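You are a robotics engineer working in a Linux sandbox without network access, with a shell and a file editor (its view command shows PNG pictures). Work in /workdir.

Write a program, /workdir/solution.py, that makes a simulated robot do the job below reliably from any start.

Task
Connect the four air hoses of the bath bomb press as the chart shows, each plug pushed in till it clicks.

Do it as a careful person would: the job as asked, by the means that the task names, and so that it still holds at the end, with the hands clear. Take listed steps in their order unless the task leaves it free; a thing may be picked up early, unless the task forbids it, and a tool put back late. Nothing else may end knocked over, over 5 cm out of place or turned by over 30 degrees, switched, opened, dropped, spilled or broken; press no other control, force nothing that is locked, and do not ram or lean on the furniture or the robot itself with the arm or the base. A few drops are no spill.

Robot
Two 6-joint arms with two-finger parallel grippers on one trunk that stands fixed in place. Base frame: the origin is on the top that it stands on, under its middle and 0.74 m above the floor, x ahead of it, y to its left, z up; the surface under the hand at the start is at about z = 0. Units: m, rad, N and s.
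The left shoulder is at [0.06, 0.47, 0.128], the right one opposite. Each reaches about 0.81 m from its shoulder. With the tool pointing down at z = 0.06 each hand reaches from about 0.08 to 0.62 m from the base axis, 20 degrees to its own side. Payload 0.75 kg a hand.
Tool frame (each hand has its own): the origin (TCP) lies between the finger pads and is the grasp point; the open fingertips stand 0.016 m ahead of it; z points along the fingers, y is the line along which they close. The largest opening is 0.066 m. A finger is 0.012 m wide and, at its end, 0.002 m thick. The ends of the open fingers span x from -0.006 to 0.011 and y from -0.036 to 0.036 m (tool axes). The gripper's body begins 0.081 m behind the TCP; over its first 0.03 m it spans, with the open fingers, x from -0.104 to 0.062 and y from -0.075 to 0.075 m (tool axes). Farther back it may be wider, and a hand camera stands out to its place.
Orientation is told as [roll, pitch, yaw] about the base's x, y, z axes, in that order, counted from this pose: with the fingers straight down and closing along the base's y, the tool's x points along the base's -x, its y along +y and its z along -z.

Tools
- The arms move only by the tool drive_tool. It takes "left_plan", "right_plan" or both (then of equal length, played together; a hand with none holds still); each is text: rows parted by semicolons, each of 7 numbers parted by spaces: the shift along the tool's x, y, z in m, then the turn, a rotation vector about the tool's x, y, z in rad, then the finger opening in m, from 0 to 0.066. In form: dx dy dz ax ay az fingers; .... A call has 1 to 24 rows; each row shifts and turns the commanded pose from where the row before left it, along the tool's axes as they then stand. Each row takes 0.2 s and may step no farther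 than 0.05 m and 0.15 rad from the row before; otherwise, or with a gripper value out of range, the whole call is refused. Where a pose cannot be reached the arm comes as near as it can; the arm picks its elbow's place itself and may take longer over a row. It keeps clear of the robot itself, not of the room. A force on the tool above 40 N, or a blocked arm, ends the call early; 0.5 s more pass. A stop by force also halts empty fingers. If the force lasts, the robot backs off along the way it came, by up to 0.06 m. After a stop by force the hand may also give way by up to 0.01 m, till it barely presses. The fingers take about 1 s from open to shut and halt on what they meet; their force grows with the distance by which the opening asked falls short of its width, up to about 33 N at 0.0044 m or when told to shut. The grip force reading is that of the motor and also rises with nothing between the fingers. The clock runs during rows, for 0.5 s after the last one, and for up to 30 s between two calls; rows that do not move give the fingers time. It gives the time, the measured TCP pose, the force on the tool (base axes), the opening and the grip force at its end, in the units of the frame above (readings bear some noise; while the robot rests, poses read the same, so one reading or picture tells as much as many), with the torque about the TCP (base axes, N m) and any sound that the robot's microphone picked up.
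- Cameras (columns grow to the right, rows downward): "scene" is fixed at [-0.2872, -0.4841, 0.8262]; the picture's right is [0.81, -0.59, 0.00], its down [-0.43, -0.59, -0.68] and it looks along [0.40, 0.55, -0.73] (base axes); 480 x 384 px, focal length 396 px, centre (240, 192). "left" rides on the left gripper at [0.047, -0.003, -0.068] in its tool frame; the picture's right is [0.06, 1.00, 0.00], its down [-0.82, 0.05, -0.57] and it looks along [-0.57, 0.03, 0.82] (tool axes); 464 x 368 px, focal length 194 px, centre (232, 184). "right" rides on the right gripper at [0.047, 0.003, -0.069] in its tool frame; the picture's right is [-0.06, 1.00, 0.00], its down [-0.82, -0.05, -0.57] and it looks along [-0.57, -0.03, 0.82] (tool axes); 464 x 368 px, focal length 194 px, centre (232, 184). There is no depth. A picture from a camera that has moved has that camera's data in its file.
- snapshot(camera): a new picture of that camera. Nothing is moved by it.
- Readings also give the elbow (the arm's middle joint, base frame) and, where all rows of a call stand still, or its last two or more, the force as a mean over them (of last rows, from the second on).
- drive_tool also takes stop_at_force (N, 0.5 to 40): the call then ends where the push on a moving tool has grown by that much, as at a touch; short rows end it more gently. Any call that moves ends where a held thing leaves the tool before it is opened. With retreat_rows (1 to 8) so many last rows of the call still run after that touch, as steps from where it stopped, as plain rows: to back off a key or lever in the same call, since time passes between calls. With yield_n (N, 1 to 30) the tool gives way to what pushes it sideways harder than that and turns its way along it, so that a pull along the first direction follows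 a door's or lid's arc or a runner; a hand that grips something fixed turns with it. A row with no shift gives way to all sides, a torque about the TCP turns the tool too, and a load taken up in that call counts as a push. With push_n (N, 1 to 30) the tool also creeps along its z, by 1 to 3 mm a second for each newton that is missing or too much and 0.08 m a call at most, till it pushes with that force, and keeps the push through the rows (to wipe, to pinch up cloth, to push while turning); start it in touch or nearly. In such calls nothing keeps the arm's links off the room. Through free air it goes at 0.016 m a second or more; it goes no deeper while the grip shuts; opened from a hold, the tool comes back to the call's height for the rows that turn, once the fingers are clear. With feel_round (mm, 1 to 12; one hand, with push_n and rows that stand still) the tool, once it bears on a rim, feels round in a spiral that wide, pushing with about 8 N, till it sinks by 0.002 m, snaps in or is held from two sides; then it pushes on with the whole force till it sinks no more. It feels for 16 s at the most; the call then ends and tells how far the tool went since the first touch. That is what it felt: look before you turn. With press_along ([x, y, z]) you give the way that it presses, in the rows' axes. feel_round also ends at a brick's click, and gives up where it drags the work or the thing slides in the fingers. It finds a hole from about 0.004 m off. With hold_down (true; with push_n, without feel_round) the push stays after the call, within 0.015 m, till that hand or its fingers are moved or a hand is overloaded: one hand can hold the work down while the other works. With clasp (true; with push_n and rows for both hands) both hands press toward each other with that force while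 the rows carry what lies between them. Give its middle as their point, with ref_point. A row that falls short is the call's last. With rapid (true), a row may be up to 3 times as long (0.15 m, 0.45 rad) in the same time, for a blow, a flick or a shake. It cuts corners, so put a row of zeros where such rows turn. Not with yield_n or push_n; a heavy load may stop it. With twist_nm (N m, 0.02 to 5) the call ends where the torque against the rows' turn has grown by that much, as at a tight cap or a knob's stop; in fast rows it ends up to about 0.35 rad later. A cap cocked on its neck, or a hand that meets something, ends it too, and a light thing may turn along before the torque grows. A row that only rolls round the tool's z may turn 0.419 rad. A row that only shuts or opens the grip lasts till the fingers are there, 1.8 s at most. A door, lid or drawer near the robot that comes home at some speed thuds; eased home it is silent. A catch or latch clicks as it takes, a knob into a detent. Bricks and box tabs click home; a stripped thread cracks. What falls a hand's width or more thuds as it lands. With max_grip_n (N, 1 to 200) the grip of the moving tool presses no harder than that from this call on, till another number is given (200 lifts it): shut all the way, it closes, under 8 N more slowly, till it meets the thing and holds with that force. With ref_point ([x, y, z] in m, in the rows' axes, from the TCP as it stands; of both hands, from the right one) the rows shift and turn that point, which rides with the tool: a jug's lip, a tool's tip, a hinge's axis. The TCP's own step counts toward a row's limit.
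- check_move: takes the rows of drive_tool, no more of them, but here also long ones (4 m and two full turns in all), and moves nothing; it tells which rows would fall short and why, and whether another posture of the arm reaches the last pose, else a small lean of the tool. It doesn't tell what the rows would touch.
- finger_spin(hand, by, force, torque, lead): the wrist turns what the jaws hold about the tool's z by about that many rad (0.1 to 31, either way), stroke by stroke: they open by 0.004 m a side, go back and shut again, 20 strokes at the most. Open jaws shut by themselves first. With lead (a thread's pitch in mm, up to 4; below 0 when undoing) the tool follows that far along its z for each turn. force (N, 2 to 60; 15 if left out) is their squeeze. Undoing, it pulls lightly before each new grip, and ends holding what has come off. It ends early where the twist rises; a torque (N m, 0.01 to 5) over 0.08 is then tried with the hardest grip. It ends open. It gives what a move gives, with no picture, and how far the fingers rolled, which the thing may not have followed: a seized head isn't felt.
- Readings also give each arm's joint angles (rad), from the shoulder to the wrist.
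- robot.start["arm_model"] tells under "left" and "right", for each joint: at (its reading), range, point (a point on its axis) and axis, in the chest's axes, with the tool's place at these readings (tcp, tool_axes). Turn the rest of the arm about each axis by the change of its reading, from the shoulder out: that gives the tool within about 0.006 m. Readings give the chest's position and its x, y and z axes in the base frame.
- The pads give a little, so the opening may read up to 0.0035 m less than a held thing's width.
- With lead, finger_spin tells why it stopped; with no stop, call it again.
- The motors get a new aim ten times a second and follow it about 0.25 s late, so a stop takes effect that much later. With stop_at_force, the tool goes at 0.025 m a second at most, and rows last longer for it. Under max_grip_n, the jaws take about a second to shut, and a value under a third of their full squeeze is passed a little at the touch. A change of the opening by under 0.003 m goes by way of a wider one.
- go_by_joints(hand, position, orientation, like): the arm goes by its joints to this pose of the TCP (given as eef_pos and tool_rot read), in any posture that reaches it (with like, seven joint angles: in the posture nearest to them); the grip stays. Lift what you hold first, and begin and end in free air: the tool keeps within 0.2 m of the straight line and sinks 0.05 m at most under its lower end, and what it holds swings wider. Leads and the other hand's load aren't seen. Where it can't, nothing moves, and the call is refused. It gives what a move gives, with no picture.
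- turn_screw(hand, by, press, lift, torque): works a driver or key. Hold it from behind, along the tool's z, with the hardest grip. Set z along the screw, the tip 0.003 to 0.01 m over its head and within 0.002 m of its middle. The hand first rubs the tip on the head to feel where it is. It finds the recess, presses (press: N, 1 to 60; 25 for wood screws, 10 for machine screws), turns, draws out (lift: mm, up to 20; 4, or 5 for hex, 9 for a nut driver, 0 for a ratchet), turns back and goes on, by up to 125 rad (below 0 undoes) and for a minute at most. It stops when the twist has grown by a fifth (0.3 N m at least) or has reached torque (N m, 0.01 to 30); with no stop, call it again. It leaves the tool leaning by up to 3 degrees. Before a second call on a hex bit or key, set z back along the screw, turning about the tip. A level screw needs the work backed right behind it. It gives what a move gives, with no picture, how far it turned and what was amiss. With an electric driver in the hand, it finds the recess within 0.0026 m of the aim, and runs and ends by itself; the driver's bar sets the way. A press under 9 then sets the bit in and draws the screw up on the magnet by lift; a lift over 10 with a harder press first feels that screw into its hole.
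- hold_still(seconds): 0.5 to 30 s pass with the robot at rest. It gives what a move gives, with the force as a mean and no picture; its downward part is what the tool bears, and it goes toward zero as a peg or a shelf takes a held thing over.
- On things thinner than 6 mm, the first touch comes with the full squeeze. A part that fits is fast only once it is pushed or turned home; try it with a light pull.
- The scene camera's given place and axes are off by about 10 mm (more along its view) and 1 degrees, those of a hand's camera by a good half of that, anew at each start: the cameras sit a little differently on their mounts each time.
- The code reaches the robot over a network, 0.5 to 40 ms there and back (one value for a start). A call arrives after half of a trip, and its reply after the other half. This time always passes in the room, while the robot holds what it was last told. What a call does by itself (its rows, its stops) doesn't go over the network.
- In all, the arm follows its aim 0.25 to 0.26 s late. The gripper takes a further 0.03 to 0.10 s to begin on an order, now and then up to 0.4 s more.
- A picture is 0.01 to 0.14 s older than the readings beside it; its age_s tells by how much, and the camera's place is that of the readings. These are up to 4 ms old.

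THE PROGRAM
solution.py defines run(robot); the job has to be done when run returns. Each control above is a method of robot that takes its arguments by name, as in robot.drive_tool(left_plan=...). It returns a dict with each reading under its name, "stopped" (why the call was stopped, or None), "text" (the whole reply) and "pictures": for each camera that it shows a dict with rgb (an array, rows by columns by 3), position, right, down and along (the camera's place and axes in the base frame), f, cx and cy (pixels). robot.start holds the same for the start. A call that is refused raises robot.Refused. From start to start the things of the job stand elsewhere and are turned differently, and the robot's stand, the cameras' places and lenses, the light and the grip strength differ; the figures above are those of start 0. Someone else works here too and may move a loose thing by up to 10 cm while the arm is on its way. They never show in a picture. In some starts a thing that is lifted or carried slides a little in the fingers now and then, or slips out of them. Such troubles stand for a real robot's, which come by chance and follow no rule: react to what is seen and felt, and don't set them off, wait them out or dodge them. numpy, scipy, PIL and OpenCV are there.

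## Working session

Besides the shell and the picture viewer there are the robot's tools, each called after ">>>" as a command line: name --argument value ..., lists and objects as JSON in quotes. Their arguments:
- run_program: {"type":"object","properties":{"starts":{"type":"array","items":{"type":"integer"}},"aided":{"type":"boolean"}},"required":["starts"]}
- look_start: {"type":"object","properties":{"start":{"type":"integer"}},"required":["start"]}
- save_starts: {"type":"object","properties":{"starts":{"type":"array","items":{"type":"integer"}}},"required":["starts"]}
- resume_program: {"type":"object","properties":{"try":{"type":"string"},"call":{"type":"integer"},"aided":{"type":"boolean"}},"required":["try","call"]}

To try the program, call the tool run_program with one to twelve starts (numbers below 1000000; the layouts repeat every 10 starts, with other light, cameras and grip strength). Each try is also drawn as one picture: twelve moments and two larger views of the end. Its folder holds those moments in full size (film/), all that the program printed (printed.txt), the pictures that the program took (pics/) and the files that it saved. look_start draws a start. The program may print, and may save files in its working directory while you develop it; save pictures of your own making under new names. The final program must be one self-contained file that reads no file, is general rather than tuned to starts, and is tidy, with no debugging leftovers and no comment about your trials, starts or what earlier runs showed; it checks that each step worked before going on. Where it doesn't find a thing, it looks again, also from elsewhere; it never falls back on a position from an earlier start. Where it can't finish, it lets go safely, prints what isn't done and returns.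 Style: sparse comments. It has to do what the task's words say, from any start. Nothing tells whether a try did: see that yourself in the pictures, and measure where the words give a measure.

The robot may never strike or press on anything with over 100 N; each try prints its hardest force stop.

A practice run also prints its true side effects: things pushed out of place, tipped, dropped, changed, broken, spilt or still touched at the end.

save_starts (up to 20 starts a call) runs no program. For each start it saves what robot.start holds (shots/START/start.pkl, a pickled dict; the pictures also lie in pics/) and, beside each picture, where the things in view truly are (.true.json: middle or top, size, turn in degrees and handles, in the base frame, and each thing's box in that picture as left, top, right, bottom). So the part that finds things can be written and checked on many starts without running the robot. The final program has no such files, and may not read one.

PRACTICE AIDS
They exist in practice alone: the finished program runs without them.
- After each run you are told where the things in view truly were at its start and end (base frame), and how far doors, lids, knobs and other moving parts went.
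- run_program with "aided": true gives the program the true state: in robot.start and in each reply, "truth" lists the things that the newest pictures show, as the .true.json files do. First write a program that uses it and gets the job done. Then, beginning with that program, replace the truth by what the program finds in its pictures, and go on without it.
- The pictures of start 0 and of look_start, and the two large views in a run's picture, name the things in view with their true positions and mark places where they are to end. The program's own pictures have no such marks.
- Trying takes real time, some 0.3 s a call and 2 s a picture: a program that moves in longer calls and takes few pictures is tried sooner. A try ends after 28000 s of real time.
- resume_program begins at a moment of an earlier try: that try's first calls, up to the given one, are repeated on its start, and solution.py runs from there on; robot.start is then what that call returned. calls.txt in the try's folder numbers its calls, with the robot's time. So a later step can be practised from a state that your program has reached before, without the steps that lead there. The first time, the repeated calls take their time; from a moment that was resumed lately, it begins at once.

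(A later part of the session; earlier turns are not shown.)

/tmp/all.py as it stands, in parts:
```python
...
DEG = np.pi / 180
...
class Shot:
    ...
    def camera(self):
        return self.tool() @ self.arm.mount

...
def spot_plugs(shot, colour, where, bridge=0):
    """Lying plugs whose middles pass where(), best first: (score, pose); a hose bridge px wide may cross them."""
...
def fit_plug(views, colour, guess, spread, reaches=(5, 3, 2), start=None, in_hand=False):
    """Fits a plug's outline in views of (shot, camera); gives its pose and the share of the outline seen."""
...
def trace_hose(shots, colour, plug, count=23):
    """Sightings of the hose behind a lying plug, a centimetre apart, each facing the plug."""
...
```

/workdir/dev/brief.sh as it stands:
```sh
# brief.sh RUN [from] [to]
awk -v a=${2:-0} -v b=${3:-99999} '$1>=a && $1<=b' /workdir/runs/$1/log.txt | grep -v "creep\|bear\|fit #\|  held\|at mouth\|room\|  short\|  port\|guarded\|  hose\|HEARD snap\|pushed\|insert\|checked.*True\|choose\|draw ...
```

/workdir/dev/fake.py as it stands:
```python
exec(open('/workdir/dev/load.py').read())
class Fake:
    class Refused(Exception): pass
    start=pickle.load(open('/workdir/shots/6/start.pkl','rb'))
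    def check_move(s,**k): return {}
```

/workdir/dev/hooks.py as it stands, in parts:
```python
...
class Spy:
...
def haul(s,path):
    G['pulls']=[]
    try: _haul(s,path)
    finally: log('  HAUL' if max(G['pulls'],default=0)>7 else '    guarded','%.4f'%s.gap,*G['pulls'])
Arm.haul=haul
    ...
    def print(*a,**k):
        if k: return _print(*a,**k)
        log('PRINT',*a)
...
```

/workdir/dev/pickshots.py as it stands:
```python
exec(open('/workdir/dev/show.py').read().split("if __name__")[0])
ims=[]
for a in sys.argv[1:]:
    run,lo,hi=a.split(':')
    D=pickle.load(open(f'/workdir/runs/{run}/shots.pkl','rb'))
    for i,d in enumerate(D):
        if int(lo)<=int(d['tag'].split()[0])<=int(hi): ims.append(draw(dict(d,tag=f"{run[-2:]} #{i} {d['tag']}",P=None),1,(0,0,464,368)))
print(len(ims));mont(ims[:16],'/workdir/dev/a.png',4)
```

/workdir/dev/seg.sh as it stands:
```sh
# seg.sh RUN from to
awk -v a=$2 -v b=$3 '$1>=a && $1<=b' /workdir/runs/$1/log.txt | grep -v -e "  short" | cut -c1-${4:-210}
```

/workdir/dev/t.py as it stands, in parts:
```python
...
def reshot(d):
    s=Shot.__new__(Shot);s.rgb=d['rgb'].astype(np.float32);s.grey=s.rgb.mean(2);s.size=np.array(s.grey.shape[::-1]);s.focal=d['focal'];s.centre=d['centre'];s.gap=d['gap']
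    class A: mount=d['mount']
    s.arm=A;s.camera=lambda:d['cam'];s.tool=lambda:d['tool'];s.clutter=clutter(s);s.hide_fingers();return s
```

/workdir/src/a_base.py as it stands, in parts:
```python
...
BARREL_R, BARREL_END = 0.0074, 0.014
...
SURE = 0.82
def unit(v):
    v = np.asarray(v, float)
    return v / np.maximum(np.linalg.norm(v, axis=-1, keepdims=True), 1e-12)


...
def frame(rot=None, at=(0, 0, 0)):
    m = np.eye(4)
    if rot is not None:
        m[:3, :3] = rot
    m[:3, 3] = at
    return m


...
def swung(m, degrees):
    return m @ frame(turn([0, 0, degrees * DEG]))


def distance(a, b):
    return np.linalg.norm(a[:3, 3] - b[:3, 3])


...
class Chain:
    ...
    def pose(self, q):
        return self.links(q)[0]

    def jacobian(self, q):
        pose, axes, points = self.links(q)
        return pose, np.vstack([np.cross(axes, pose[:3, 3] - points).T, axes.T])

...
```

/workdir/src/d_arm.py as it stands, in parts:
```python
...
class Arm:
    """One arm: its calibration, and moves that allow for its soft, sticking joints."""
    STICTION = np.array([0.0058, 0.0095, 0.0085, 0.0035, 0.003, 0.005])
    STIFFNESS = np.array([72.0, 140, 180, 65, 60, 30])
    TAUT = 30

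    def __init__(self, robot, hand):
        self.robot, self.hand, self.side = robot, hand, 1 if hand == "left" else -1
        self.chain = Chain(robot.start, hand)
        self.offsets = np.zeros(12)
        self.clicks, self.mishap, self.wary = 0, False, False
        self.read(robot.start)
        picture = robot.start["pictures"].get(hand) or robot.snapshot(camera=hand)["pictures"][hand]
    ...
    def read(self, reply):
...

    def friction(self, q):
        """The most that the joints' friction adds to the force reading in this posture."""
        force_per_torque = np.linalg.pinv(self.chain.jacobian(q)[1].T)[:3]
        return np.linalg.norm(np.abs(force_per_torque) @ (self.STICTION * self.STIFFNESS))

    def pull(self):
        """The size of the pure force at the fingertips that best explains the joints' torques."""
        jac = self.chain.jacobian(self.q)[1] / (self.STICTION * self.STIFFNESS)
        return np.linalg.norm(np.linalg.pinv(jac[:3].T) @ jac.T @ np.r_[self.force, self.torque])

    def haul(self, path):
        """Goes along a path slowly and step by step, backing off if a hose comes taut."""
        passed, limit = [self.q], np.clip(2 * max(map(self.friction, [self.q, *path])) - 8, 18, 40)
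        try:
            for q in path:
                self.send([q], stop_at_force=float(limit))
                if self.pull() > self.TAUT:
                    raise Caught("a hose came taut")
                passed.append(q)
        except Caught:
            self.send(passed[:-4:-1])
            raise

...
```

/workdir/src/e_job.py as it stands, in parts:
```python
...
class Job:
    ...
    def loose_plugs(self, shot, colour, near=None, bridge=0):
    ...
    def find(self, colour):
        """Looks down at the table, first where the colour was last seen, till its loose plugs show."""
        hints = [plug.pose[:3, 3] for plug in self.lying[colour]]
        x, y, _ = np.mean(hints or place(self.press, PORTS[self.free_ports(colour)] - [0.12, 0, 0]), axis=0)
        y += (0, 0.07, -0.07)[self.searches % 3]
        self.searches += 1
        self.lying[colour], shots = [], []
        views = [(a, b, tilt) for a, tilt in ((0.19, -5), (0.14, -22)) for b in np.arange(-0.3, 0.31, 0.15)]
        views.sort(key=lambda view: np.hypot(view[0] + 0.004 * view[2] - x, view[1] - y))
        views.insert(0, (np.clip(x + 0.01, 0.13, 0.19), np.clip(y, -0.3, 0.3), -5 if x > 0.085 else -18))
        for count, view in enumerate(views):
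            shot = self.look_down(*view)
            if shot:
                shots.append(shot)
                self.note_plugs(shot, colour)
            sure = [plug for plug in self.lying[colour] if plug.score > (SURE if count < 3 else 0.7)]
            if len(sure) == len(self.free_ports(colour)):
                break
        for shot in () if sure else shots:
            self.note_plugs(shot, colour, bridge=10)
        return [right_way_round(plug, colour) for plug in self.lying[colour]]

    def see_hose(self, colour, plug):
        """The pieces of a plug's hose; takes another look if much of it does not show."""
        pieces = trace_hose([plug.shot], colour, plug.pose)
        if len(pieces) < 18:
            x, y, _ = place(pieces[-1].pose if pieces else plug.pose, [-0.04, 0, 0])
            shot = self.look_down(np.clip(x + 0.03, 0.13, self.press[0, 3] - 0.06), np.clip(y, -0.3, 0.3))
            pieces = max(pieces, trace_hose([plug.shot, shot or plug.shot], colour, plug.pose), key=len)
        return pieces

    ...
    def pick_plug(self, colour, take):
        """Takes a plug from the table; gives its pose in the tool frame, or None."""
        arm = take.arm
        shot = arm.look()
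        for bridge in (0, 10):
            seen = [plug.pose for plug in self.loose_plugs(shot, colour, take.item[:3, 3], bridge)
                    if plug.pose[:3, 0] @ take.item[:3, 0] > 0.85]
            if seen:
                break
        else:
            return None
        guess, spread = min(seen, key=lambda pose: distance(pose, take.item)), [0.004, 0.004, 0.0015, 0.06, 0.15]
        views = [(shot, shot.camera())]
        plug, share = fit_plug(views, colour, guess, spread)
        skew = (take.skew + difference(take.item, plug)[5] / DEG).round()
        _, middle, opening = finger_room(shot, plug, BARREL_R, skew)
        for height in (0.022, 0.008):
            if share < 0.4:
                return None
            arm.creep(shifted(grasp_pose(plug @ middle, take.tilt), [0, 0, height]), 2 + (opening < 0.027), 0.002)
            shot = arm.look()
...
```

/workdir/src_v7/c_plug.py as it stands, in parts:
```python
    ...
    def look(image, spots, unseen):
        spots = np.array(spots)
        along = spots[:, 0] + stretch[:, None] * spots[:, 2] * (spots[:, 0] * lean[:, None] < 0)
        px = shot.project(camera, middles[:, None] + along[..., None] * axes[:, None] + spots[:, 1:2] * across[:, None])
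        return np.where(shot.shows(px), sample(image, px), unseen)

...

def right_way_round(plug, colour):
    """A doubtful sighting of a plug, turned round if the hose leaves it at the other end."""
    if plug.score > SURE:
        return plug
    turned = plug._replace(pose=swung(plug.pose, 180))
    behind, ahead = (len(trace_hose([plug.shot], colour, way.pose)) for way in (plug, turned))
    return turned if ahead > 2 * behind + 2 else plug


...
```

>>> run_program --starts '[320,1206,1303,1408,1509]'

```text
start 320: the program ran to its end; ended at 1024 s after 933 calls; force stops 0; side effects: none; picture: runs/037_start320/film.png
truly, at the start (base frame, m): black air hose middle [0.102, -0.077, 0.005]; black hose plug middle [0.078, 0.042, 0.007], turned 1.0 degrees; black hose plug middle [0.119, 0.042, 0.007], turned 0.0 degrees; yellow air hose middle [0.154, -0.113, 0.004]; yellow hose plug middle [0.157, 0.004, 0.007], turned -8.0 degrees; yellow hose plug middle [0.196, -0.002, 0.007], turned -8.0 degrees; red air hose middle [0.119, -0.015, 0.004]; red hose plug middle [0.11, 0.134, 0.007], turned -2.0 degrees; red hose plug middle [0.15, 0.132, 0.007], turned -2.0 degrees; blue air hose middle [0.155, -0.278, 0.003]; blue hose plug middle [0.055, -0.313, 0.008], turned 102.0 degrees; blue hose plug middle [0.049, -0.272, 0.007], turned 98.0 degrees; bath bomb press middle [0.355, 0.013, 0.144], turned -89.0 degrees; kitchen roll middle [0.384, 0.44, 0.115], turned 110.0 degrees; box lid middle [0.394, 0.59, 0.057], turned -95.0 degrees; gift box middle [0.394, 0.59, 0.029], turned -95.0 degrees
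truly, at the end (base frame, m): black air hose middle [0.216, 0.178, 0.023]; black hose plug middle [0.25, 0.236, 0.045], turned -88.0 degrees; black hose plug middle [0.251, 0.146, 0.045], turned -89.0 degrees; yellow air hose middle [0.153, 0.024, 0.021]; yellow hose plug middle [0.253, 0.096, 0.045], turned 91.0 degrees; yellow hose plug middle [0.254, 0.016, 0.045], turned 82.0 degrees; red air hose middle [0.142, -0.156, 0.019]; red hose plug middle [0.256, -0.029, 0.045], turned -90.0 degrees; red hose plug middle [0.259, -0.209, 0.045], turned -88.0 degrees; blue air hose middle [0.204, -0.104, 0.028]; blue hose plug middle [0.256, -0.073, 0.046], turned 90.0 degrees; blue hose plug middle [0.258, -0.154, 0.045], turned -87.0 degrees; kitchen roll middle [0.384, 0.44, 0.115], turned 110.0 degrees; box lid middle [0.394, 0.59, 0.057], turned -95.0 degrees; gift box middle [0.394, 0.59, 0.029], turned -95.0 degrees; box lid middle [0.284, 0.72, 0.057], turned -86.0 degrees
seated 8 cpu 39

start 1206: the program ran to its end; ended at 675 s after 564 calls; force stops 0; side effects: none; picture: runs/037_start1206/film.png
truly, at the start (base frame, m): black air hose middle [0.139, 0.051, 0.005]; black hose plug middle [0.155, 0.169, 0.007], turned -15.0 degrees; black hose plug middle [0.193, 0.159, 0.007], turned -15.0 degrees; yellow air hose middle [0.175, -0.038, 0.006]; yellow hose plug middle [0.204, 0.076, 0.007], turned -22.0 degrees; yellow hose plug middle [0.241, 0.061, 0.007], turned -22.0 degrees; red air hose middle [0.134, 0.01, 0.004]; red hose plug middle [0.063, 0.142, 0.007], turned 22.0 degrees; red hose plug middle [0.101, 0.156, 0.007], turned 21.0 degrees; blue air hose middle [0.197, -0.298, 0.003]; blue hose plug middle [0.091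, -0.296, 0.007], turned 80.0 degrees; blue hose plug middle [0.1, -0.254, 0.007], turned 78.0 degrees; kitchen roll middle [0.434, 0.49, 0.115], turned 110.0 degrees; bath bomb press middle [0.411, 0.084, 0.144], turned -93.0 degrees; box lid middle [0.444, 0.64, 0.057], turned -95.0 degrees; gift box middle [0.444, 0.64, 0.029], turned -95.0 degrees
truly, at the end (base frame, m): black air hose middle [0.232, 0.218, 0.021]; black hose plug middle [0.324, 0.314, 0.045], turned -92.0 degrees; black hose plug middle [0.319, 0.225, 0.045], turned -92.0 degrees; yellow air hose middle [0.222, 0.091, 0.02]; yellow hose plug middle [0.315, 0.175, 0.045], turned -93.0 degrees; yellow hose plug middle [0.312, 0.095, 0.045], turned -93.0 degrees; red air hose middle [0.189, -0.047, 0.019]; red hose plug middle [0.309, 0.05, 0.045], turned -94.0 degrees; red hose plug middle [0.298, -0.13, 0.045], turned -94.0 degrees; blue air hose middle [0.207, -0.049, 0.029]; blue hose plug middle [0.306, 0.005, 0.045], turned -93.0 degrees; blue hose plug middle [0.301, -0.075, 0.045], turned -94.0 degrees; kitchen roll middle [0.434, 0.49, 0.115], turned 110.0 degrees; bath bomb press middle [0.411, 0.084, 0.144], turned -93.0 degrees; box lid middle [0.444, 0.64, 0.057], turned -95.0 degrees; gift box middle [0.444, 0.64, 0.029], turned -95.0 degrees
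seated 8 cpu 30

start 1303: the program ran to its end; ended at 806 s after 677 calls; force stops 0; side effects: none; picture: runs/037_start1303/film.png
truly, at the start (base frame, m): black air hose middle [0.207, 0.107, 0.003]; black hose plug middle [0.162, 0.221, 0.007], turned 11.0 degrees; black hose plug middle [0.202, 0.226, 0.007], turned 12.0 degrees; yellow air hose middle [0.222, -0.08, 0.007]; yellow hose plug middle [0.177, 0.033, 0.008], turned 20.0 degrees; yellow hose plug middle [0.219, 0.034, 0.009], turned 1.0 degrees; red air hose middle [0.159, 0.028, 0.003]; red hose plug middle [0.072, 0.148, 0.007], turned 32.0 degrees; red hose plug middle [0.106, 0.169, 0.007], turned 32.0 degrees; blue air hose middle [0.183, -0.297, 0.003]; blue hose plug middle [0.082, -0.266, 0.007], turned 64.0 degrees; blue hose plug middle [0.102, -0.228, 0.007], turned 63.0 degrees; kitchen roll middle [0.434, 0.49, 0.115], turned 110.0 degrees; bath bomb press middle [0.379, 0.07, 0.144], turned -86.0 degrees; box lid middle [0.444, 0.64, 0.057], turned -95.0 degrees; gift box middle [0.444, 0.64, 0.029], turned -95.0 degrees
truly, at the end (base frame, m): black air hose middle [0.178, 0.187, 0.018]; black hose plug middle [0.27, 0.197, 0.045], turned -84.0 degrees; yellow air hose middle [0.194, 0.142, 0.028]; yellow hose plug middle [0.279, 0.067, 0.045], turned -85.0 degrees; yellow hose plug middle [0.273, 0.147, 0.045], turned -85.0 degrees; red air hose middle [0.245, -0.091, 0.018]; red hose plug middle [0.283, 0.022, 0.045], turned -82.0 degrees; red hose plug middle [0.295, -0.157, 0.045], turned -85.0 degrees; blue air hose middle [0.195, -0.086, 0.021]; blue hose plug middle [0.285, -0.023, 0.045], turned -86.0 degrees; blue hose plug middle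 [0.292, -0.102, 0.045], turned -86.0 degrees; kitchen roll middle [0.434, 0.49, 0.115], turned 110.0 degrees; bath bomb press middle [0.379, 0.07, 0.144], turned -86.0 degrees; box lid middle [0.444, 0.64, 0.057], turned -95.0 degrees; gift box middle [0.444, 0.64, 0.029], turned -95.0 degrees
seated 8 cpu 32

start 1408: the program ran to its end; ended at 1314 s after 1113 calls; force stops 0; side effects: none; picture: runs/037_start1408/film.png
truly, at the start (base frame, m): black air hose middle [0.132, 0.041, 0.003]; black hose plug middle [0.105, 0.158, 0.007], turned 5.0 degrees; black hose plug middle [0.144, 0.161, 0.007], turned 5.0 degrees; yellow air hose middle [0.168, 0.09, 0.007]; yellow hose plug middle [0.197, 0.205, 0.007], turned -26.0 degrees; yellow hose plug middle [0.233, 0.188, 0.007], turned -26.0 degrees; red air hose middle [0.082, -0.092, 0.003]; red hose plug middle [0.059, 0.056, 0.007], turned 1.0 degrees; red hose plug middle [0.099, 0.057, 0.007], turned 1.0 degrees; blue air hose middle [0.156, -0.276, 0.003]; blue hose plug middle [0.055, -0.257, 0.007], turned 73.0 degrees; blue hose plug middle [0.057, -0.241, 0.007], turned 78.0 degrees; bath bomb press middle [0.38, 0.045, 0.144], turned -92.0 degrees; kitchen roll middle [0.434, 0.49, 0.115], turned 110.0 degrees
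truly, at the end (base frame, m): black air hose middle [0.212, 0.18, 0.026]; black hose plug middle [0.286, 0.273, 0.045], turned 89.0 degrees; black hose plug middle [0.284, 0.184, 0.045], turned -92.0 degrees; yellow air hose middle [0.193, 0.086, 0.025]; yellow hose plug middle [0.283, 0.133, 0.045], turned 89.0 degrees; yellow hose plug middle [0.28, 0.054, 0.045], turned 89.0 degrees; red air hose middle [0.139, -0.091, 0.014]; red hose plug middle [0.279, 0.008, 0.045], turned -91.0 degrees; red hose plug middle [0.273, -0.171, 0.045], turned -86.0 degrees; blue air hose middle [0.179, -0.073, 0.025]; blue hose plug middle [0.275, -0.117, 0.045], turned 88.0 degrees; blue hose plug middle [0.277, -0.037, 0.045], turned 89.0 degrees; kitchen roll middle [0.434, 0.49, 0.115], turned 110.0 degrees; bath bomb press middle [0.38, 0.045, 0.144], turned -92.0 degrees; box lid middle [0.444, 0.64, 0.057], turned -95.0 degrees; gift box middle [0.444, 0.64, 0.029], turned -95.0 degrees
seated 8 cpu 54

start 1509: the program ran to its end; ended at 694 s after 587 calls; force stops 0; side effects: none; picture: runs/037_start1509/film.png
truly, at the start (base frame, m): black air hose middle [0.213, 0.048, 0.005]; black hose plug middle [0.163, 0.157, 0.007], turned 15.0 degrees; black hose plug middle [0.201, 0.167, 0.007], turned 15.0 degrees; yellow air hose middle [0.214, -0.094, 0.003]; yellow hose plug middle [0.187, 0.021, 0.007], turned 5.0 degrees; yellow hose plug middle [0.227, 0.024, 0.007], turned 4.0 degrees; red air hose middle [0.064, -0.074, 0.003]; red hose plug middle [0.064, 0.074, 0.007], turned -5.0 degrees; red hose plug middle [0.104, 0.071, 0.007], turned -5.0 degrees; blue air hose middle [0.208, -0.285, 0.003]; blue hose plug middle [0.102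, -0.284, 0.007], turned 81.0 degrees; blue hose plug middle [0.11, -0.242, 0.007], turned 79.0 degrees; kitchen roll middle [0.434, 0.49, 0.115], turned 110.0 degrees; box lid middle [0.444, 0.64, 0.057], turned -95.0 degrees; gift box middle [0.444, 0.64, 0.029], turned -95.0 degrees; bath bomb press middle [0.371, 0.067, 0.144], turned -92.0 degrees
truly, at the end (base frame, m): black air hose middle [0.173, 0.227, 0.019]; black hose plug middle [0.28, 0.296, 0.045], turned -92.0 degrees; black hose plug middle [0.276, 0.206, 0.045], turned -92.0 degrees; yellow air hose middle [0.166, 0.096, 0.021]; yellow hose plug middle [0.275, 0.156, 0.045], turned -92.0 degrees; yellow hose plug middle [0.272, 0.076, 0.045], turned -92.0 degrees; red air hose middle [0.166, -0.11, 0.016]; red hose plug middle [0.27, 0.031, 0.045], turned -93.0 degrees; red hose plug middle [0.262, -0.148, 0.045], turned -93.0 degrees; blue air hose middle [0.169, -0.057, 0.022]; blue hose plug middle [0.268, -0.014, 0.046], turned -93.0 degrees; blue hose plug middle [0.264, -0.094, 0.045], turned -92.0 degrees; kitchen roll middle [0.434, 0.49, 0.115], turned 110.0 degrees; bath bomb press middle [0.371, 0.067, 0.144], turned -92.0 degrees; box lid middle [0.444, 0.64, 0.057], turned -95.0 degrees; gift box middle [0.444, 0.64, 0.029], turned -95.0 degrees
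seated 8 cpu 29
```

```bash
cd /workdir && grep -h "PRINT" runs/037_*/log.txt | grep -v clicked; cat > dev/haul.py <<'E'
import pickle,sys,glob,numpy as np
from scipy.optimize import lsq_linear
np.set_printoptions(precision=2,suppress=True,linewidth=200)
ST=np.array([0.0058, 0.0095, 0.0085, 0.0035, 0.003, 0.005])*np.array([72.0, 140, 180, 65, 60, 30])
print('nominal friction',ST)
rows=[]
for f in sorted(glob.glob('runs/%s*/data.pkl'%sys.argv[1])):
    D=pickle.load(open(f,'rb'))
    for d in D:
        if len(d)>5 and d[1] in('haul','follow'):
            tau=d[6].T@np.r_[d[4],d[5]]
            rows.append((f,d[7],d[0],d[1],tau,d[6],d[4]))
T=np.array([r[4] for r in rows]); H=np.array([r[3]=='haul' for r in rows])
for nm,m in(('free',~H),('haul',H)):
    print(nm,m.sum())
    for p in (0,1,50,99,100): print('  ',p,np.percentile(T[m],p,axis=0))
def old(tau,J,k=0):
    gain=np.linalg.pinv((J/ST)[:3].T); F=gain@(tau/ST); n=np.linalg.norm(F)
    return n-k*np.abs(F/n@gain).sum()
for k in (0,0.5,1,1.5):
    v=np.array([old(r[4],r[5],k) for r in rows])
    print(k,'free',np.percentile(v[~H],[50,90,99,100]),'haul',np.percentile(v[H],[50,90,99,100]))
v=np.array([old(r[4],r[5],1) for r in rows])
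for i in np.argsort(-v*H)[:14]: print(rows[i][0][5:-9],rows[i][1:4],'%.1f %.1f'%(v[i],old(rows[i][4],rows[i][5])),rows[i][4]/ST,rows[i][6])
E
python3 dev/haul.py 037
```

```text
564 PRINT All four hoses are connected.
677 PRINT All four hoses are connected.
146 PRINT black plug for compressor OUT: the plug sits badly in the fingers
1113 PRINT All four hoses are connected.
587 PRINT All four hoses are connected.
933 PRINT All four hoses are connected.
nominal friction [0.42 1.33 1.53 0.23 0.18 0.15]
free 434
   0 [-1.55 -2.38 -3.29 -0.55 -2.29 -0.16]
   1 [-1.21 -1.75 -2.62 -0.49 -1.65 -0.15]
   50 [0.03 0.45 1.19 0.06 0.03 0.03]
   99 [0.75 2.35 4.   0.55 2.71 0.15]
   100 [0.9  2.43 4.18 0.77 3.   0.17]
haul 1573
   0 [-2.09 -1.96 -3.65 -0.67 -3.59 -0.2 ]
   1 [-1.13 -1.5  -3.28 -0.53 -2.57 -0.16]
   50 [-0.07  0.29 -0.77 -0.02 -0.32 -0.04]
   99 [1.08 2.52 3.32 0.5  1.95 0.14]
   100 [1.52 2.82 3.86 0.62 2.51 0.17]
0 free [ 5.91 10.54 14.24 15.64] haul [ 6.09  9.58 13.68 18.63]
0.5 free [ 3.66  9.51 13.24 14.75] haul [ 4.79  8.65 12.55 17.62]
1 free [ 1.66  8.5  12.24 13.86] haul [ 3.62  7.96 11.57 16.61]
1.5 free [-0.54  7.54 11.24 12.96] haul [ 2.36  7.24 10.86 15.61]
037_start320 (270, 'left', 'haul') 16.6 18.6 [  1.56  -0.08  -2.38  -0.19 -19.95   0.77] [  3.8 -19.   -1.1]
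037_start1206 (355, 'left', 'haul') 16.3 18.4 [  3.15  -0.37  -2.25   0.35 -19.36   0.13] [  1.6 -19.   -0.2]
037_start1206 (356, 'left', 'haul') 15.3 17.2 [  3.58  -0.14  -2.26   0.45 -18.45   0.6 ] [  1.2 -17.6  -0.8]
037_start320 (269, 'left', 'haul') 14.5 16.9 [  2.21  -0.41  -2.16   0.16 -17.48   0.6 ] [  2.9 -17.5   0. ]
037_start320 (271, 'left', 'haul') 14.2 16.4 [  2.1   -0.55  -2.39  -0.38 -17.27   0.55] [  2.8 -16.7   0.3]
037_start1509 (163, 'left', 'haul') 14.1 16.3 [  0.64  -0.35  -2.35  -1.13 -17.17   0.58] [  5.  -16.   -0.2]
037_start1206 (357, 'left', 'haul') 14.0 15.6 [  3.5   -0.08  -2.22  -0.03 -17.01   0.13] [  1.4 -16.   -0.8]
037_start1509 (164, 'left', 'haul') 13.3 15.1 [  1.82   0.05  -2.14  -0.17 -16.36   0.49] [  3.6 -15.1  -1.2]
037_start320 (272, 'left', 'haul') 13.0 14.8 [  2.13  -0.15  -2.14  -0.09 -16.04   0.51] [  2.4 -15.4  -0.6]
037_start320 (273, 'left', 'haul') 12.9 14.4 [  2.42   0.03  -2.08   0.01 -15.79   0.53] [  2.  -14.8  -1.1]
037_start320 (274, 'left', 'haul') 12.5 13.9 [  2.85   0.01  -2.12   0.15 -15.37   0.64] [  1.5 -14.5  -1. ]
037_start320 (61, 'left', 'haul') 12.3 16.0 [ -0.85  -0.32  -2.15  -0.11 -14.79  -0.45] [  3.5 -16.2   2.9]
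037_start1206 (358, 'left', 'haul') 12.2 13.5 [  3.6    0.11  -1.98   0.57 -14.87   0.71] [  0.8 -13.9  -1.2]
037_start320 (320, 'left', 'haul') 11.9 13.1 [  2.57   0.31  -1.97   0.22 -14.5    0.75] [  0.3 -13.7  -1.8]
```

```bash
cd /workdir && cat >> dev/haul.py <<'E'
print('-----')
for nm in ('full','lin'):
    out=[]
    for r in rows:
        J,F=r[5],r[6]
        G=np.linalg.pinv(J.T)[:3] if nm=='full' else np.linalg.pinv(J[:3].T)
        n=np.linalg.norm(F); b=np.abs(F/n@G)@ST
        out.append((n,b,np.linalg.norm(np.abs(G)@ST)))
    o=np.array(out)
    for k in (1,1.5,2):
        print(nm,k,'excess dir',np.percentile((o[:,0]-k*o[:,1]),[50,90,99,99.8,100]),'excess norm',np.percentile((o[:,0]-k*o[:,2]),[50,90,99,99.8,100]))
    print('bound',np.percentile(o[:,1],[1,50,90,100]),np.percentile(o[:,2],[1,50,90,100]))
    for i in np.argsort(-(o[:,0]-o[:,1]))[:8]: print('  ',rows[i][0][5:-9],rows[i][1:4],o[i],rows[i][6])
E
python3 dev/haul.py 037 | sed -n '/-----/,$p'
```

```text
-----
full 1 excess dir [-2.69 -0.73  1.02  1.93  3.32] excess norm [-7.04 -3.45 -2.25 -1.88 -1.29]
full 1.5 excess dir [-7.56 -4.59 -1.22  0.29  1.88] excess norm [-13.56 -10.06  -8.85  -8.39  -8.14]
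full 2 excess dir [-12.53  -7.73  -3.4   -1.34   0.44] excess norm [-20.11 -16.54 -15.26 -14.78 -14.38]
bound [ 4.3   9.69 12.02 28.61] [11.84 13.   15.18 41.21]
   037_start1509 (160, 'left', 'haul') [ 6.2   2.88 20.06] [ 0.8 -0.8 -6.1]
   037_start320 (268, 'left', 'haul') [ 5.24  2.89 29.58] [-0.1 -1.2 -5.1]
   037_start320 (267, 'left', 'haul') [ 5.66  3.38 26.51] [-0.1 -0.8 -5.6]
   037_start1206 (254, 'right', 'haul') [ 5.54  3.39 15.  ] [ 1.5  1.2 -5.2]
   037_start320 (56, 'left', 'haul') [ 5.19  3.26 17.22] [-0.3 -0.9 -5.1]
   037_start320 (301, 'left', 'follow') [ 5.58  3.74 14.33] [ 0.7 -1.2 -5.4]
   037_start1303 (399, 'right', 'haul') [ 5.6   3.77 15.04] [ 1.   0.3 -5.5]
   037_start1509 (404, 'right', 'follow') [ 5.19  3.46 18.17] [ 1.   1.4 -4.9]
lin 1 excess dir [ 1.21  4.79  9.33 11.79 14.15] excess norm [-2.32  3.01  7.92 10.55 13.04]
lin 1.5 excess dir [-1.25  2.17  6.84  9.23 11.52] excess norm [-6.34 -0.58  4.62  7.36  9.86]
lin 2 excess dir [-3.67 -0.28  4.32  6.66  8.9 ] excess norm [-10.42  -4.08   1.23   4.17   6.68]
bound [3.14 5.26 6.57 9.52] [ 6.26  8.25  9.94 12.58]
   037_start320 (270, 'left', 'haul') [19.41  5.26  6.36] [  3.8 -19.   -1.1]
   037_start1206 (355, 'left', 'haul') [19.07  5.15  6.26] [  1.6 -19.   -0.2]
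   037_start320 (269, 'left', 'haul') [17.74  5.14  6.34] [  2.9 -17.5   0. ]
   037_start1206 (356, 'left', 'haul') [17.66  5.26  6.35] [  1.2 -17.6  -0.8]
   037_start320 (271, 'left', 'haul') [16.94  5.14  6.38] [  2.8 -16.7   0.3]
   037_start1509 (163, 'left', 'haul') [16.76  5.18  6.48] [  5.  -16.   -0.2]
   037_start320 (61, 'left', 'haul') [16.83  5.34  7.06] [  3.5 -16.2   2.9]
   037_start1408 (218, 'left', 'follow') [15.99  4.88  6.63] [-2.9 15.1 -4.4]
```

```bash
cd /workdir && python3 - <<'E'
p='/workdir/src/d_arm.py'
s=open(p).read()
a=s.index('    def friction(self, q):'); b=s.index('        try:\n            for q in path:')
s=s[:a]+'''    def friction(self, q):
        """What each joint's friction can add to the force reading in this posture, as columns."""
        return np.linalg.pinv(self.chain.jacobian(q)[1].T)[:3] * self.STICTION * self.STIFFNESS

    def pull(self):
        """The part of the force reading that friction can't account for."""
        return np.linalg.norm(self.force) - np.abs(unit(self.force) @ self.friction(self.q)).sum()

    def haul(self, path):
        """Goes along a path slowly and step by step, backing off if a hose comes taut."""
        friction = max(np.linalg.norm(np.abs(self.friction(q)).sum(1)) for q in [self.q, *path])
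        passed, limit = [self.q], np.clip(2 * friction - 8, 18, 40)
'''+s[b:]
s=s.replace('    TAUT = 30','    TAUT = 8')
open(p,'w').write(s)
E
grep -n "def unit" -A4 src/a_base.py; sed -i "s/max(G\['pulls'\],default=0)>7/max(G['pulls'],default=0)>3/" dev/hooks.py; bash dev/mk.sh; bash dev/brief.sh 037_start1408 | grep -E "PRINT|find|take|pick|DRAW|LAY|set down|drawn|pinned" | cut -c1-130 | head -120
```

```text
47:def unit(v):
48-    v = np.asarray(v, float)
49-    return v / np.maximum(np.linalg.norm(v, axis=-1, keepdims=True), 1e-12)
50-
51-
35 find #14 black ['0.92(148.5 162.0 y90)', '0.89(108.0 156.0 y90)']
39   pinned None 19 (148.5 162.0 y90)
39   pinned None 19 (108.0 156.0 y90)
42 take left (148.5 162.0 y90) -10 25 plug 2.8
51 pick 0.0137 [ 0.8 -2.7  6.4]
93 PRINT black plug clicked into regulator IN
98 find #20 black ['0.88(75.0 160.5 y158)']
98   pinned None 21 (75.0 160.5 y158)
100 take left (75.0 160.5 y158) 0 25 plug 4.2
109 pick 0.0137 [-0.2 -3.7  3.4]
146 PRINT black plug for compressor OUT: the plug sits badly in the fingers
184 set down (77.2 159.6 20.8 y158 p25.0) 0.0137
230 find #37 black ['0.91(70.5 159.0 y150)']
233   pinned None 2 (70.5 159.0 y150)
235 take left (70.5 159.0 y150) 20 25 plug 5.1
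244 pick 0.0135 [ 1.  -3.4  3.2]
293 PRINT black plug clicked into compressor OUT
298 find #43 yellow ['1.00(234.0 190.5 y60)', '1.00(196.5 207.0 y68)']
298   pinned 5 18 (234.0 190.5 y60)
298   pinned None 18 (196.5 207.0 y68)
298 DRAW OUT
301 take right (164.4 12.6 3.0 y40) 0 0 hose 0.0
315 pick 0.0023 [-2.  -4.2 12. ]
332 set down (112.9 -120.5 16.6 y40) 0.0023
352 find #46 yellow ['1.00(184.5 37.5 y75)', '1.00(118.5 33.0 y98)']
359   pinned None 19 (184.5 37.5 y75)
359   pinned None 19 (118.5 33.0 y98)
362 take left (184.5 37.5 y75) 0 25 plug 2.9
372 pick 0.0137 [-0.6 -0.5  7. ]
404 PRINT yellow plug clicked into valve P
409 find #53 yellow ['0.87(132.0 57.0 y135)']
413   pinned None 18 (132.0 57.0 y135)
416 take left (132.0 57.0 y135) 10 25 plug 5.1
419 pick None 0.0296 [ 1.4 -1.4  3.1]
424 find #56 yellow ['0.90(132.0 57.0 y135)']
427   pinned None 18 (132.0 57.0 y135)
429 take left (132.0 57.0 y135) 20 25 plug 5.7
432 pick None 0.0296 [ 1.2 -2.   3.4]
437 find #59 yellow ['0.88(133.5 55.5 y135)']
441   pinned None 18 (133.5 55.5 y135)
444 take left (133.5 55.5 y135) 0 25 plug 4.9
447 pick None 0.0296 [ 1.4 -2.5  3.7]
452 find #62 yellow ['0.90(132.0 57.0 y135)']
456   pinned None 18 (132.0 57.0 y135)
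456 LAY ASIDE
463 take left (165.6 28.5 3.0 y143) 0 0 hose 2.1
477 pick 0.0021 [-1.3  3.5 12.5]
490 set down (150.6 63.8 16.6 y126) 0.002
531 find #67 yellow ['1.00(132.0 100.5 y120)']
544   pinned None 18 (132.0 100.5 y120)
547 take left (132.0 100.5 y120) 10 25 plug 5.3
558 pick 0.0135 [-0.3 -0.9  3.7]
613 PRINT yellow plug clicked into regulator OUT
618 find #73 red ['1.00(102.0 55.5 y82)', '1.00(61.5 54.0 y90)']
618   pinned None 19 (102.0 55.5 y82)
618   pinned None 18 (61.5 54.0 y90)
634 take right (102.0 55.5 y82) 30 32 plug 6.0
645 pick 0.0137 [-0.6  0.8  5.2]
682 PRINT red plug clicked into ram DOWN
688 find #78 red ['1.00(61.5 55.5 y90)']
692   pinned None 16 (61.5 55.5 y90)
715 LAY ASIDE
727 take left (61.5 55.5 y90) 165 25 plug 1.7
737 pick 0.0137 [ 0.6 -1.7  5. ]
748 set down (113.2 137.1 20.8 y-92 p25.0) 0.0137
753 find #84 red ['1.00(114.0 132.0 y82)']
756   pinned None 19 (114.0 132.0 y82)
758 take left (114.0 132.0 y82) -10 25 plug 3.4
766 pick 0.0137 [-1.5 -2.6  5.5]
797 PRINT red plug clicked into valve A
803 find #90 blue ['0.89(58.5 -256.5 y158)', '0.89(61.5 -240.0 y172)']
809   pinned None 17 (58.5 -256.5 y158)
809   pinned None 16 (61.5 -240.0 y172)
809 LAY ASIDE
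815 take right (100.3 -270.6 3.0 y158) 0 0 hose 2.1
826 pick 0.0023 [ 2.1 -1.1 13. ]
839 set down (118.8 -238.6 16.6 y148) 0.0023
867 find #96 blue ['1.00(81.0 -223.5 y142)', '0.94(60.0 -241.5 y158)']
881   pinned 1 16 (81.0 -223.5 y142)
881   pinned None 16 (60.0 -241.5 y158)
881 DRAW OUT
883 take right (197.5 -306.8 3.0 y166) 180 0 hose 0.0
897 pick 0.0025 [ 0.8 -0.9 10.1]
912 set down (271.6 -354.0 16.6 y-14) 0.0022
922 find #101 blue ['1.00(150.0 -274.5 y135)', '0.96(169.5 -306.0 y142)']
926   pinned None 18 (150.0 -274.5 y135)
926   pinned None 14 (169.5 -306.0 y142)
928 take right (150.0 -274.5 y135) 0 32 plug 4.9
957 pick 0.0135 [-1.7 -0.5  5.4]
999 PRINT blue plug clicked into ram UP
1004 find #107 blue ['0.96(121.5 -301.5 y-150)']
1007   pinned None 17 (121.5 -301.5 y-150)
1009 take right (121.5 -301.5 y-150) 0 25 plug 5.4
1018 pick 0.0137 [ 0.5 -0.8  4.2]
1070 PRINT blue plug clicked into valve B
1113 PRINT All four hoses are connected.
```

```bash
cd /workdir && bash dev/seg.sh 037_start1408 409 447 150 | grep -v guarded | head -30;  bash dev/seg.sh 037_start1408 100 146 150 | grep -v guarded | head -40; python3 dev/pickshots.py 037_start1408:100:146 037_start1408:409:432
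```

```text
409 find #53 yellow ['0.87(132.0 57.0 7.4 y135 p0.0)'] []
413   pinned None 18 (132.0 57.0 7.4 y135 p0.0)
416 choose ('left', '(132.0 57.0 7.4 y135 p0.0)', 10, 2)
416 take left (132.0 57.0 7.4 y135 p0.0) 10 25 plug 5.1
419 pick None 0.0296 [ 1.4 -1.4  3.1]
424 find #56 yellow ['0.90(132.0 57.0 7.4 y135 p0.0)'] []
427   pinned None 18 (132.0 57.0 7.4 y135 p0.0)
429 choose ('left', '(132.0 57.0 7.4 y135 p0.0)', 20, 2)
429 take left (132.0 57.0 7.4 y135 p0.0) 20 25 plug 5.7
432 pick None 0.0296 [ 1.2 -2.   3.4]
437 find #59 yellow ['0.88(133.5 55.5 7.4 y135 p0.0)'] []
441   pinned None 18 (133.5 55.5 7.4 y135 p0.0)
444 choose ('left', '(133.5 55.5 7.4 y135 p0.0)', 0, 2)
444 take left (133.5 55.5 7.4 y135 p0.0) 0 25 plug 4.9
447 pick None 0.0296 [ 1.4 -2.5  3.7]
100 choose ('left', '(75.0 160.5 7.4 y158 p0.0)', 0, 0)
100 take left (75.0 160.5 7.4 y158 p0.0) 0 25 plug 4.2
103   fit #21 (74.2 160.4 6.1 y160 p2.0) 0.93 []
103   room 0.00 [0. 0.] 29.6
104     creep [ 0.7  0.2  0.6 -0.3 -0.3 -0. ] [ 1.2 -1.1  3.5]
105   fit #22 (74.3 160.2 6.7 y160 p2.1) 0.90 []
106     creep [-0.3 -0.2 -0.  -0.2 -0.1 -0.1] [ 0.9 -1.   3.7]
107   fit #23 (74.6 160.2 7.1 y160 p1.9) 0.90 []
108     creep [-0.3 -0.   0.2  0.5 -0.1 -0.1] [-0.4 -0.2  2.8]
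109 pick (x3.9 y-0.0 z13.2 tilt23.2 yaw0.0) 0.0137 [-0.2 -3.7  3.4]
144   HAUL 0.0137 5 6 5 8 8 7 7 9 6 8 7 6 7 5 6 6 5 6 6 7 5 6 4 6 7 4 1 5 6 7 5 6 6 3 5
145     creep [ 0.3  1.7 -0.1 -0.1 -0.2  0.8] [-5.7  4.3  0.5]
146   fit #24 (x3.8 y0.0 z14.7 tilt9.6 yaw-0.2) from (x3.9 y-0.0 z13.2 tilt23.2 yaw0.0) (257.6 276.9 42.1 y-1 p13.7) 0.67 []
146   port [ 0.3  0.4 -0.4]
146 PRINT black plug for compressor OUT: the plug sits badly in the fingers
10
```

View /workdir/dev/a.png

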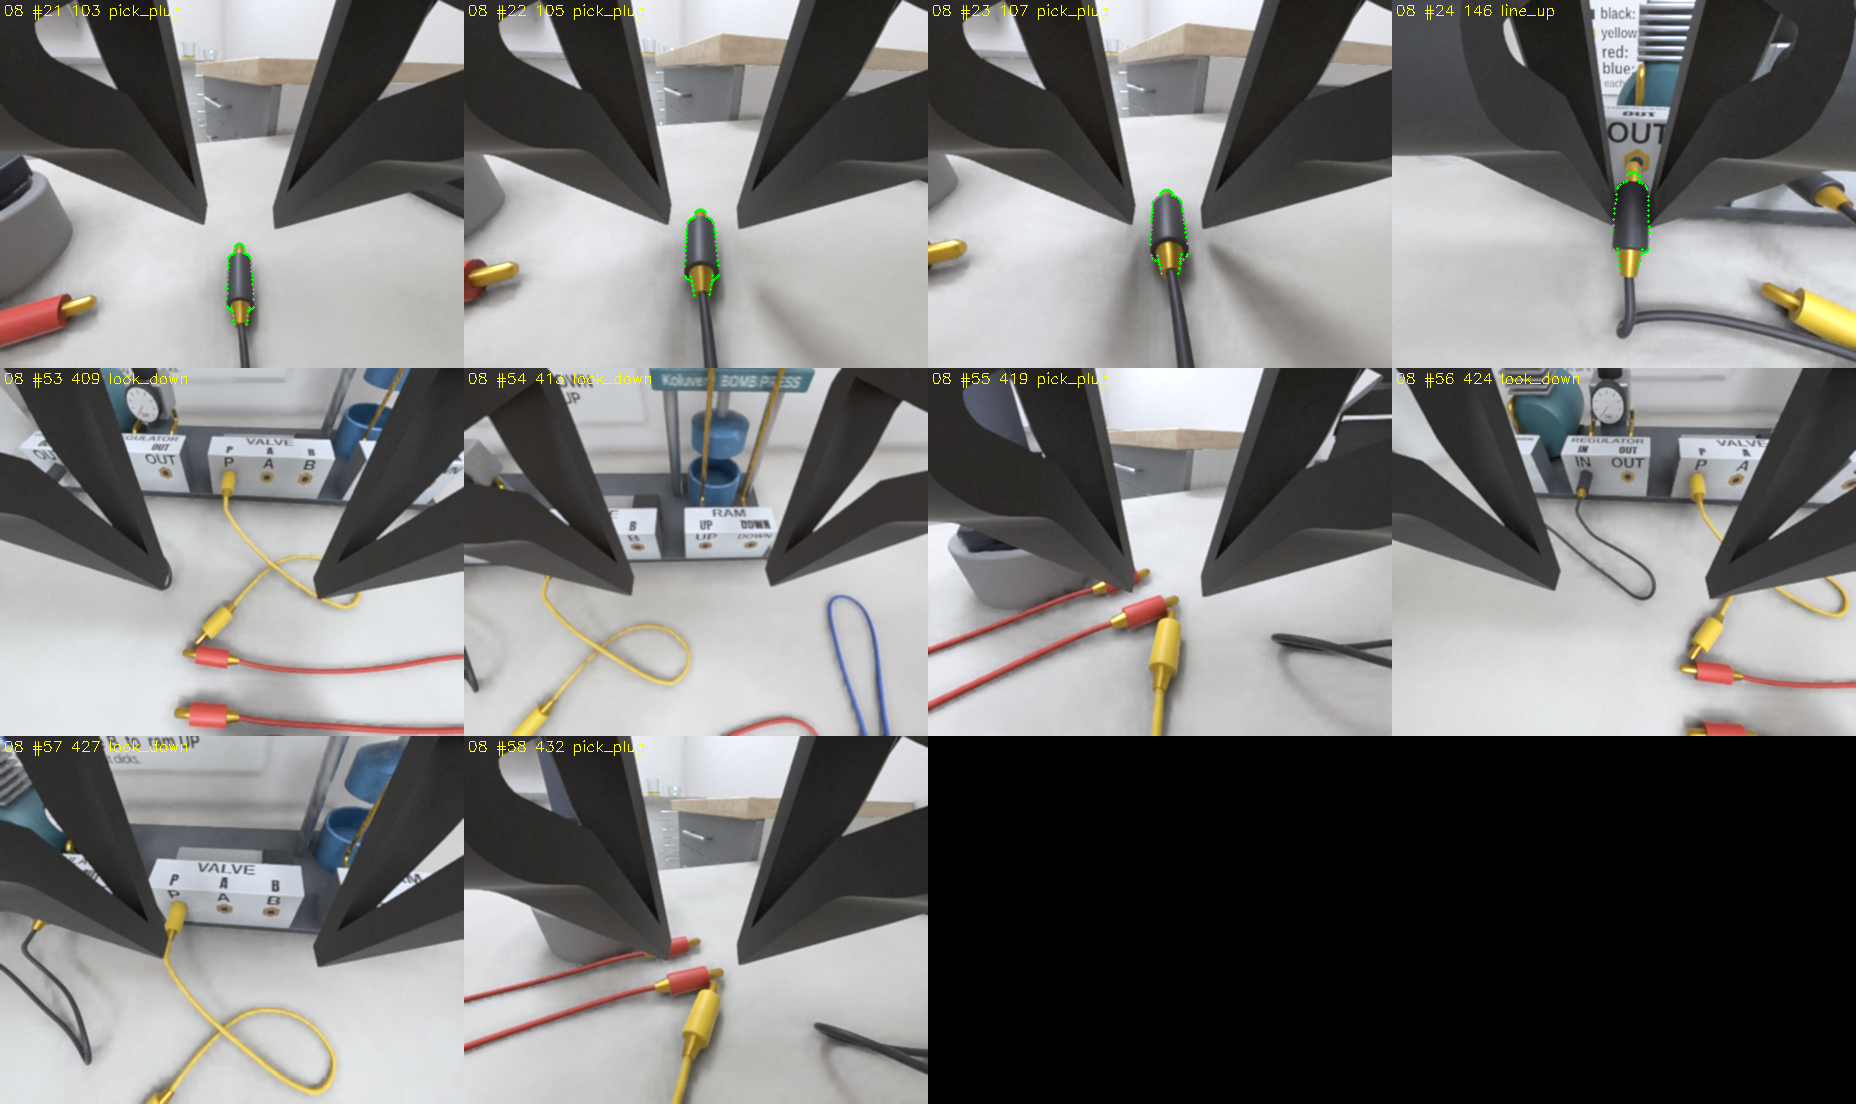

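```bash
cd /workdir && cat dev/t.py | head -40
```

```text
exec(open('/workdir/dev/fake.py').read())
def reshot(d):
    s=Shot.__new__(Shot);s.rgb=d['rgb'].astype(np.float32);s.grey=s.rgb.mean(2);s.size=np.array(s.grey.shape[::-1]);s.focal=d['focal'];s.centre=d['centre'];s.gap=d['gap']
    class A: mount=d['mount']
    s.arm=A;s.camera=lambda:d['cam'];s.tool=lambda:d['tool'];s.clutter=clutter(s);s.hide_fingers();return s
```

```bash
cd /workdir && cat > dev/x1.py <<'E'
exec(open('/workdir/dev/t.py').read())
import pickle
SH=pickle.load(open('/workdir/runs/037_start1408/shots.pkl','rb'))
for i in (55,58,61):
    s=reshot(SH[i])
    for b in (0,10):
        print(i,b,[(round(sc,2),(p[:2,3]*1e3).round(),round(np.arctan2(p[1,0],p[0,0])/DEG)) for sc,p in spot_plugs(s,'yellow',lambda m:np.linalg.norm(m[:,:2]-[.132,.057],axis=1)<.02,b)])
E
python3 dev/x1.py
```

```text
55 0 [(np.float32(0.89), array([129.,  57.]), -45)]
55 10 [(np.float32(0.89), array([129.,  57.]), -45)]
58 0 [(np.float32(0.89), array([128.,  57.]), -45)]
58 10 [(np.float32(0.89), array([130.,  56.]), -45)]
61 0 [(np.float32(0.9), array([129.,  57.]), -45)]
61 10 [(np.float32(0.9), array([129.,  57.]), -45)]
```

```bash
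cd /workdir && python3 - <<'E'
p='/workdir/src/c_plug.py'
s=open(p).read()
old='''def right_way_round(plug, colour):
    """A doubtful sighting of a plug, turned round if the hose leaves it at the other end."""
    if plug.score > SURE:
        return plug
    turned'''
new='''def right_way_round(plug, colour):
    """A sighting of a plug, turned round if the hose leaves it at the other end."""
    turned'''
assert old in s
open(p,'w').write(s.replace(old,new))
p='/workdir/src/e_job.py'
s=open(p).read()
old='''        return [right_way_round(plug, colour) for plug in self.lying[colour]]
'''
new='''        return [plug if plug.score > SURE else right_way_round(plug, colour) for plug in self.lying[colour]]
'''
assert old in s
s=s.replace(old,new)
old=s[s.index('        shot = arm.look()\n        for bridge in (0, 10):'):s.index('        views = [(shot, shot.camera())]')]
new='''        shot = arm.look()
        guess, spread = self.find_again(shot, colour, take.item), [0.004, 0.004, 0.0015, 0.06, 0.15]
        if guess is None:
            return None
'''
s=s.replace(old,new)
old='''    def see_hose(self, colour, plug):'''
new='''    def find_again(self, shot, colour, known):
        """The pose of a known plug in a closer picture, or None if it no longer lies there."""
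        for bridge in (0, 10):
            seen = [plug.pose if plug.pose[:3, 0] @ known[:3, 0] > 0 else right_way_round(plug, colour).pose
                    for plug in self.loose_plugs(shot, colour, known[:3, 3], bridge)]
            seen = [pose for pose in seen if pose[:3, 0] @ known[:3, 0] > 0.85]
            if seen:
                return min(seen, key=lambda pose: distance(pose, known))
        return None

'''+old
s=s.replace(old,new)
open(p,'w').write(s)
E
bash dev/mk.sh; grep -n "SURE" src/a_base.py; cat dev/fake.py | head -20; cat > dev/x1.py <<'E'
exec(open('/workdir/dev/t.py').read())
import pickle
for run,ids,c,xy,yaw in (('037_start1408',(55,58,61),'yellow',(.132,.057),135),('036_start320',(91,98),'black',(.21,-.12),-45)):
  SH=pickle.load(open('/workdir/runs/%s/shots.pkl'%run,'rb'))
  for i in ids:
    s=reshot(SH[i]); J=Job.__new__(Job); J.press=SH[i]['P']; J.seated=SH[i]['seated']
    p=J.find_again(s,c,swung(frame(at=[*xy,BARREL_R]),yaw))
    print(i,None if p is None else ((p[:2,3]*1e3).round(),round(np.arctan2(p[1,0],p[0,0])/DEG)))
E
python3 dev/x1.py
```

```text
44:SURE = 0.82
exec(open('/workdir/dev/load.py').read())
class Fake:
    class Refused(Exception): pass
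    start=pickle.load(open('/workdir/shots/6/start.pkl','rb'))
    def check_move(s,**k): return {}
55 None
58 None
61 None
91 (array([ 214., -123.]), -52)
98 None
```

```bash
cd /workdir && cat >> dev/x1.py <<'E'
SH=pickle.load(open('/workdir/runs/037_start1408/shots.pkl','rb'))
for i in (55,58,61):
    s=reshot(SH[i])
    sc,p=spot_plugs(s,'yellow',lambda m:np.linalg.norm(m[:,:2]-[.132,.057],axis=1)<.02,0)[0]
    print([[round(float(x.score),2) for x in trace_hose([s],'yellow',w)] for w in (p,swung(p,180))])
E
python3 dev/x1.py
```

```text
55 None
58 None
61 None
91 (array([ 214., -123.]), -52)
98 None
[[0.78], [0.65, 0.52]]
[[0.74], [0.67, 0.6]]
[[0.76], [0.61]]
```

```bash
cd /workdir && cat > dev/x2.py <<'E'
exec(open('/workdir/dev/t.py').read())
import pickle,glob
sp=[0.004, 0.004, 0.0015, 0.06, 0.15]
SH=pickle.load(open('/workdir/runs/037_start1408/shots.pkl','rb'))
for i in (55,58,61):
    s=reshot(SH[i])
    sc,p=spot_plugs(s,'yellow',lambda m:np.linalg.norm(m[:,:2]-[.132,.057],axis=1)<.02,0)[0]
    print(['%.2f'%fit_plug([(s,s.camera())],'yellow',w,sp)[1] for w in (swung(p,180),p)])
out={}
for f in sorted(glob.glob('runs/037*/shots.pkl'))+sorted(glob.glob('runs/036*/shots.pkl')):
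    SH=pickle.load(open(f,'rb'))
    for i,d in enumerate(SH):
        if 'pick_plug' in d['tag'] and 'pick_plug' not in SH[i-1]['tag'] and 'guess' in d:
            s=reshot(d); p=d['guess']
            out.setdefault(d['colour'],[]).append('%.2f/%.2f'%tuple(fit_plug([(s,s.camera())],d['colour'],w,sp)[1] for w in (p,swung(p,180))))
for c in out: print(c,*out[c])
E
python3 dev/x2.py
```

```text
['0.98', '0.96']
['0.93', '0.75']
['0.98', '0.92']
black 0.93/0.85 0.96/0.76 0.89/0.84 0.89/0.81 0.62/0.80 0.93/0.80 0.93/0.78 0.95/0.85 0.93/0.84 0.86/0.75 0.83/0.89 0.95/0.83 0.95/0.76 0.96/0.83 0.93/0.84 0.87/0.81 0.95/0.84 0.93/0.79 0.84/0.76 0.30/0.24 0.60/0.58 0.91/0.82 0.96/0.84
yellow 1.00/0.94 1.00/0.90 1.00/0.96 0.80/0.75 1.00/0.96 1.00/0.92 0.96/0.94 1.00/0.94 0.83/0.70 0.91/0.88 1.00/0.92 1.00/0.96 0.91/0.95 0.96/0.92 0.96/0.92 0.96/0.87 0.81/0.77 0.98/0.94 1.00/0.94
red 1.00/0.83 1.00/0.89 0.91/0.79 0.96/0.87 0.98/0.89 0.96/0.89 1.00/0.87 0.98/0.85 0.96/0.85 0.98/0.84 0.98/0.87 0.98/0.84 0.98/0.89 0.96/0.75 0.79/0.79 0.96/0.84 0.98/0.85 0.98/0.75 0.98/0.85
blue 0.91/0.77 0.87/0.82 0.87/0.75 0.84/0.75 0.84/0.79 0.81/0.73 0.87/0.72 0.85/0.81 0.86/0.87 0.82/0.79 0.91/0.88 0.91/0.78 0.89/0.75 0.84/0.77 0.87/0.69 0.86/0.83
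```

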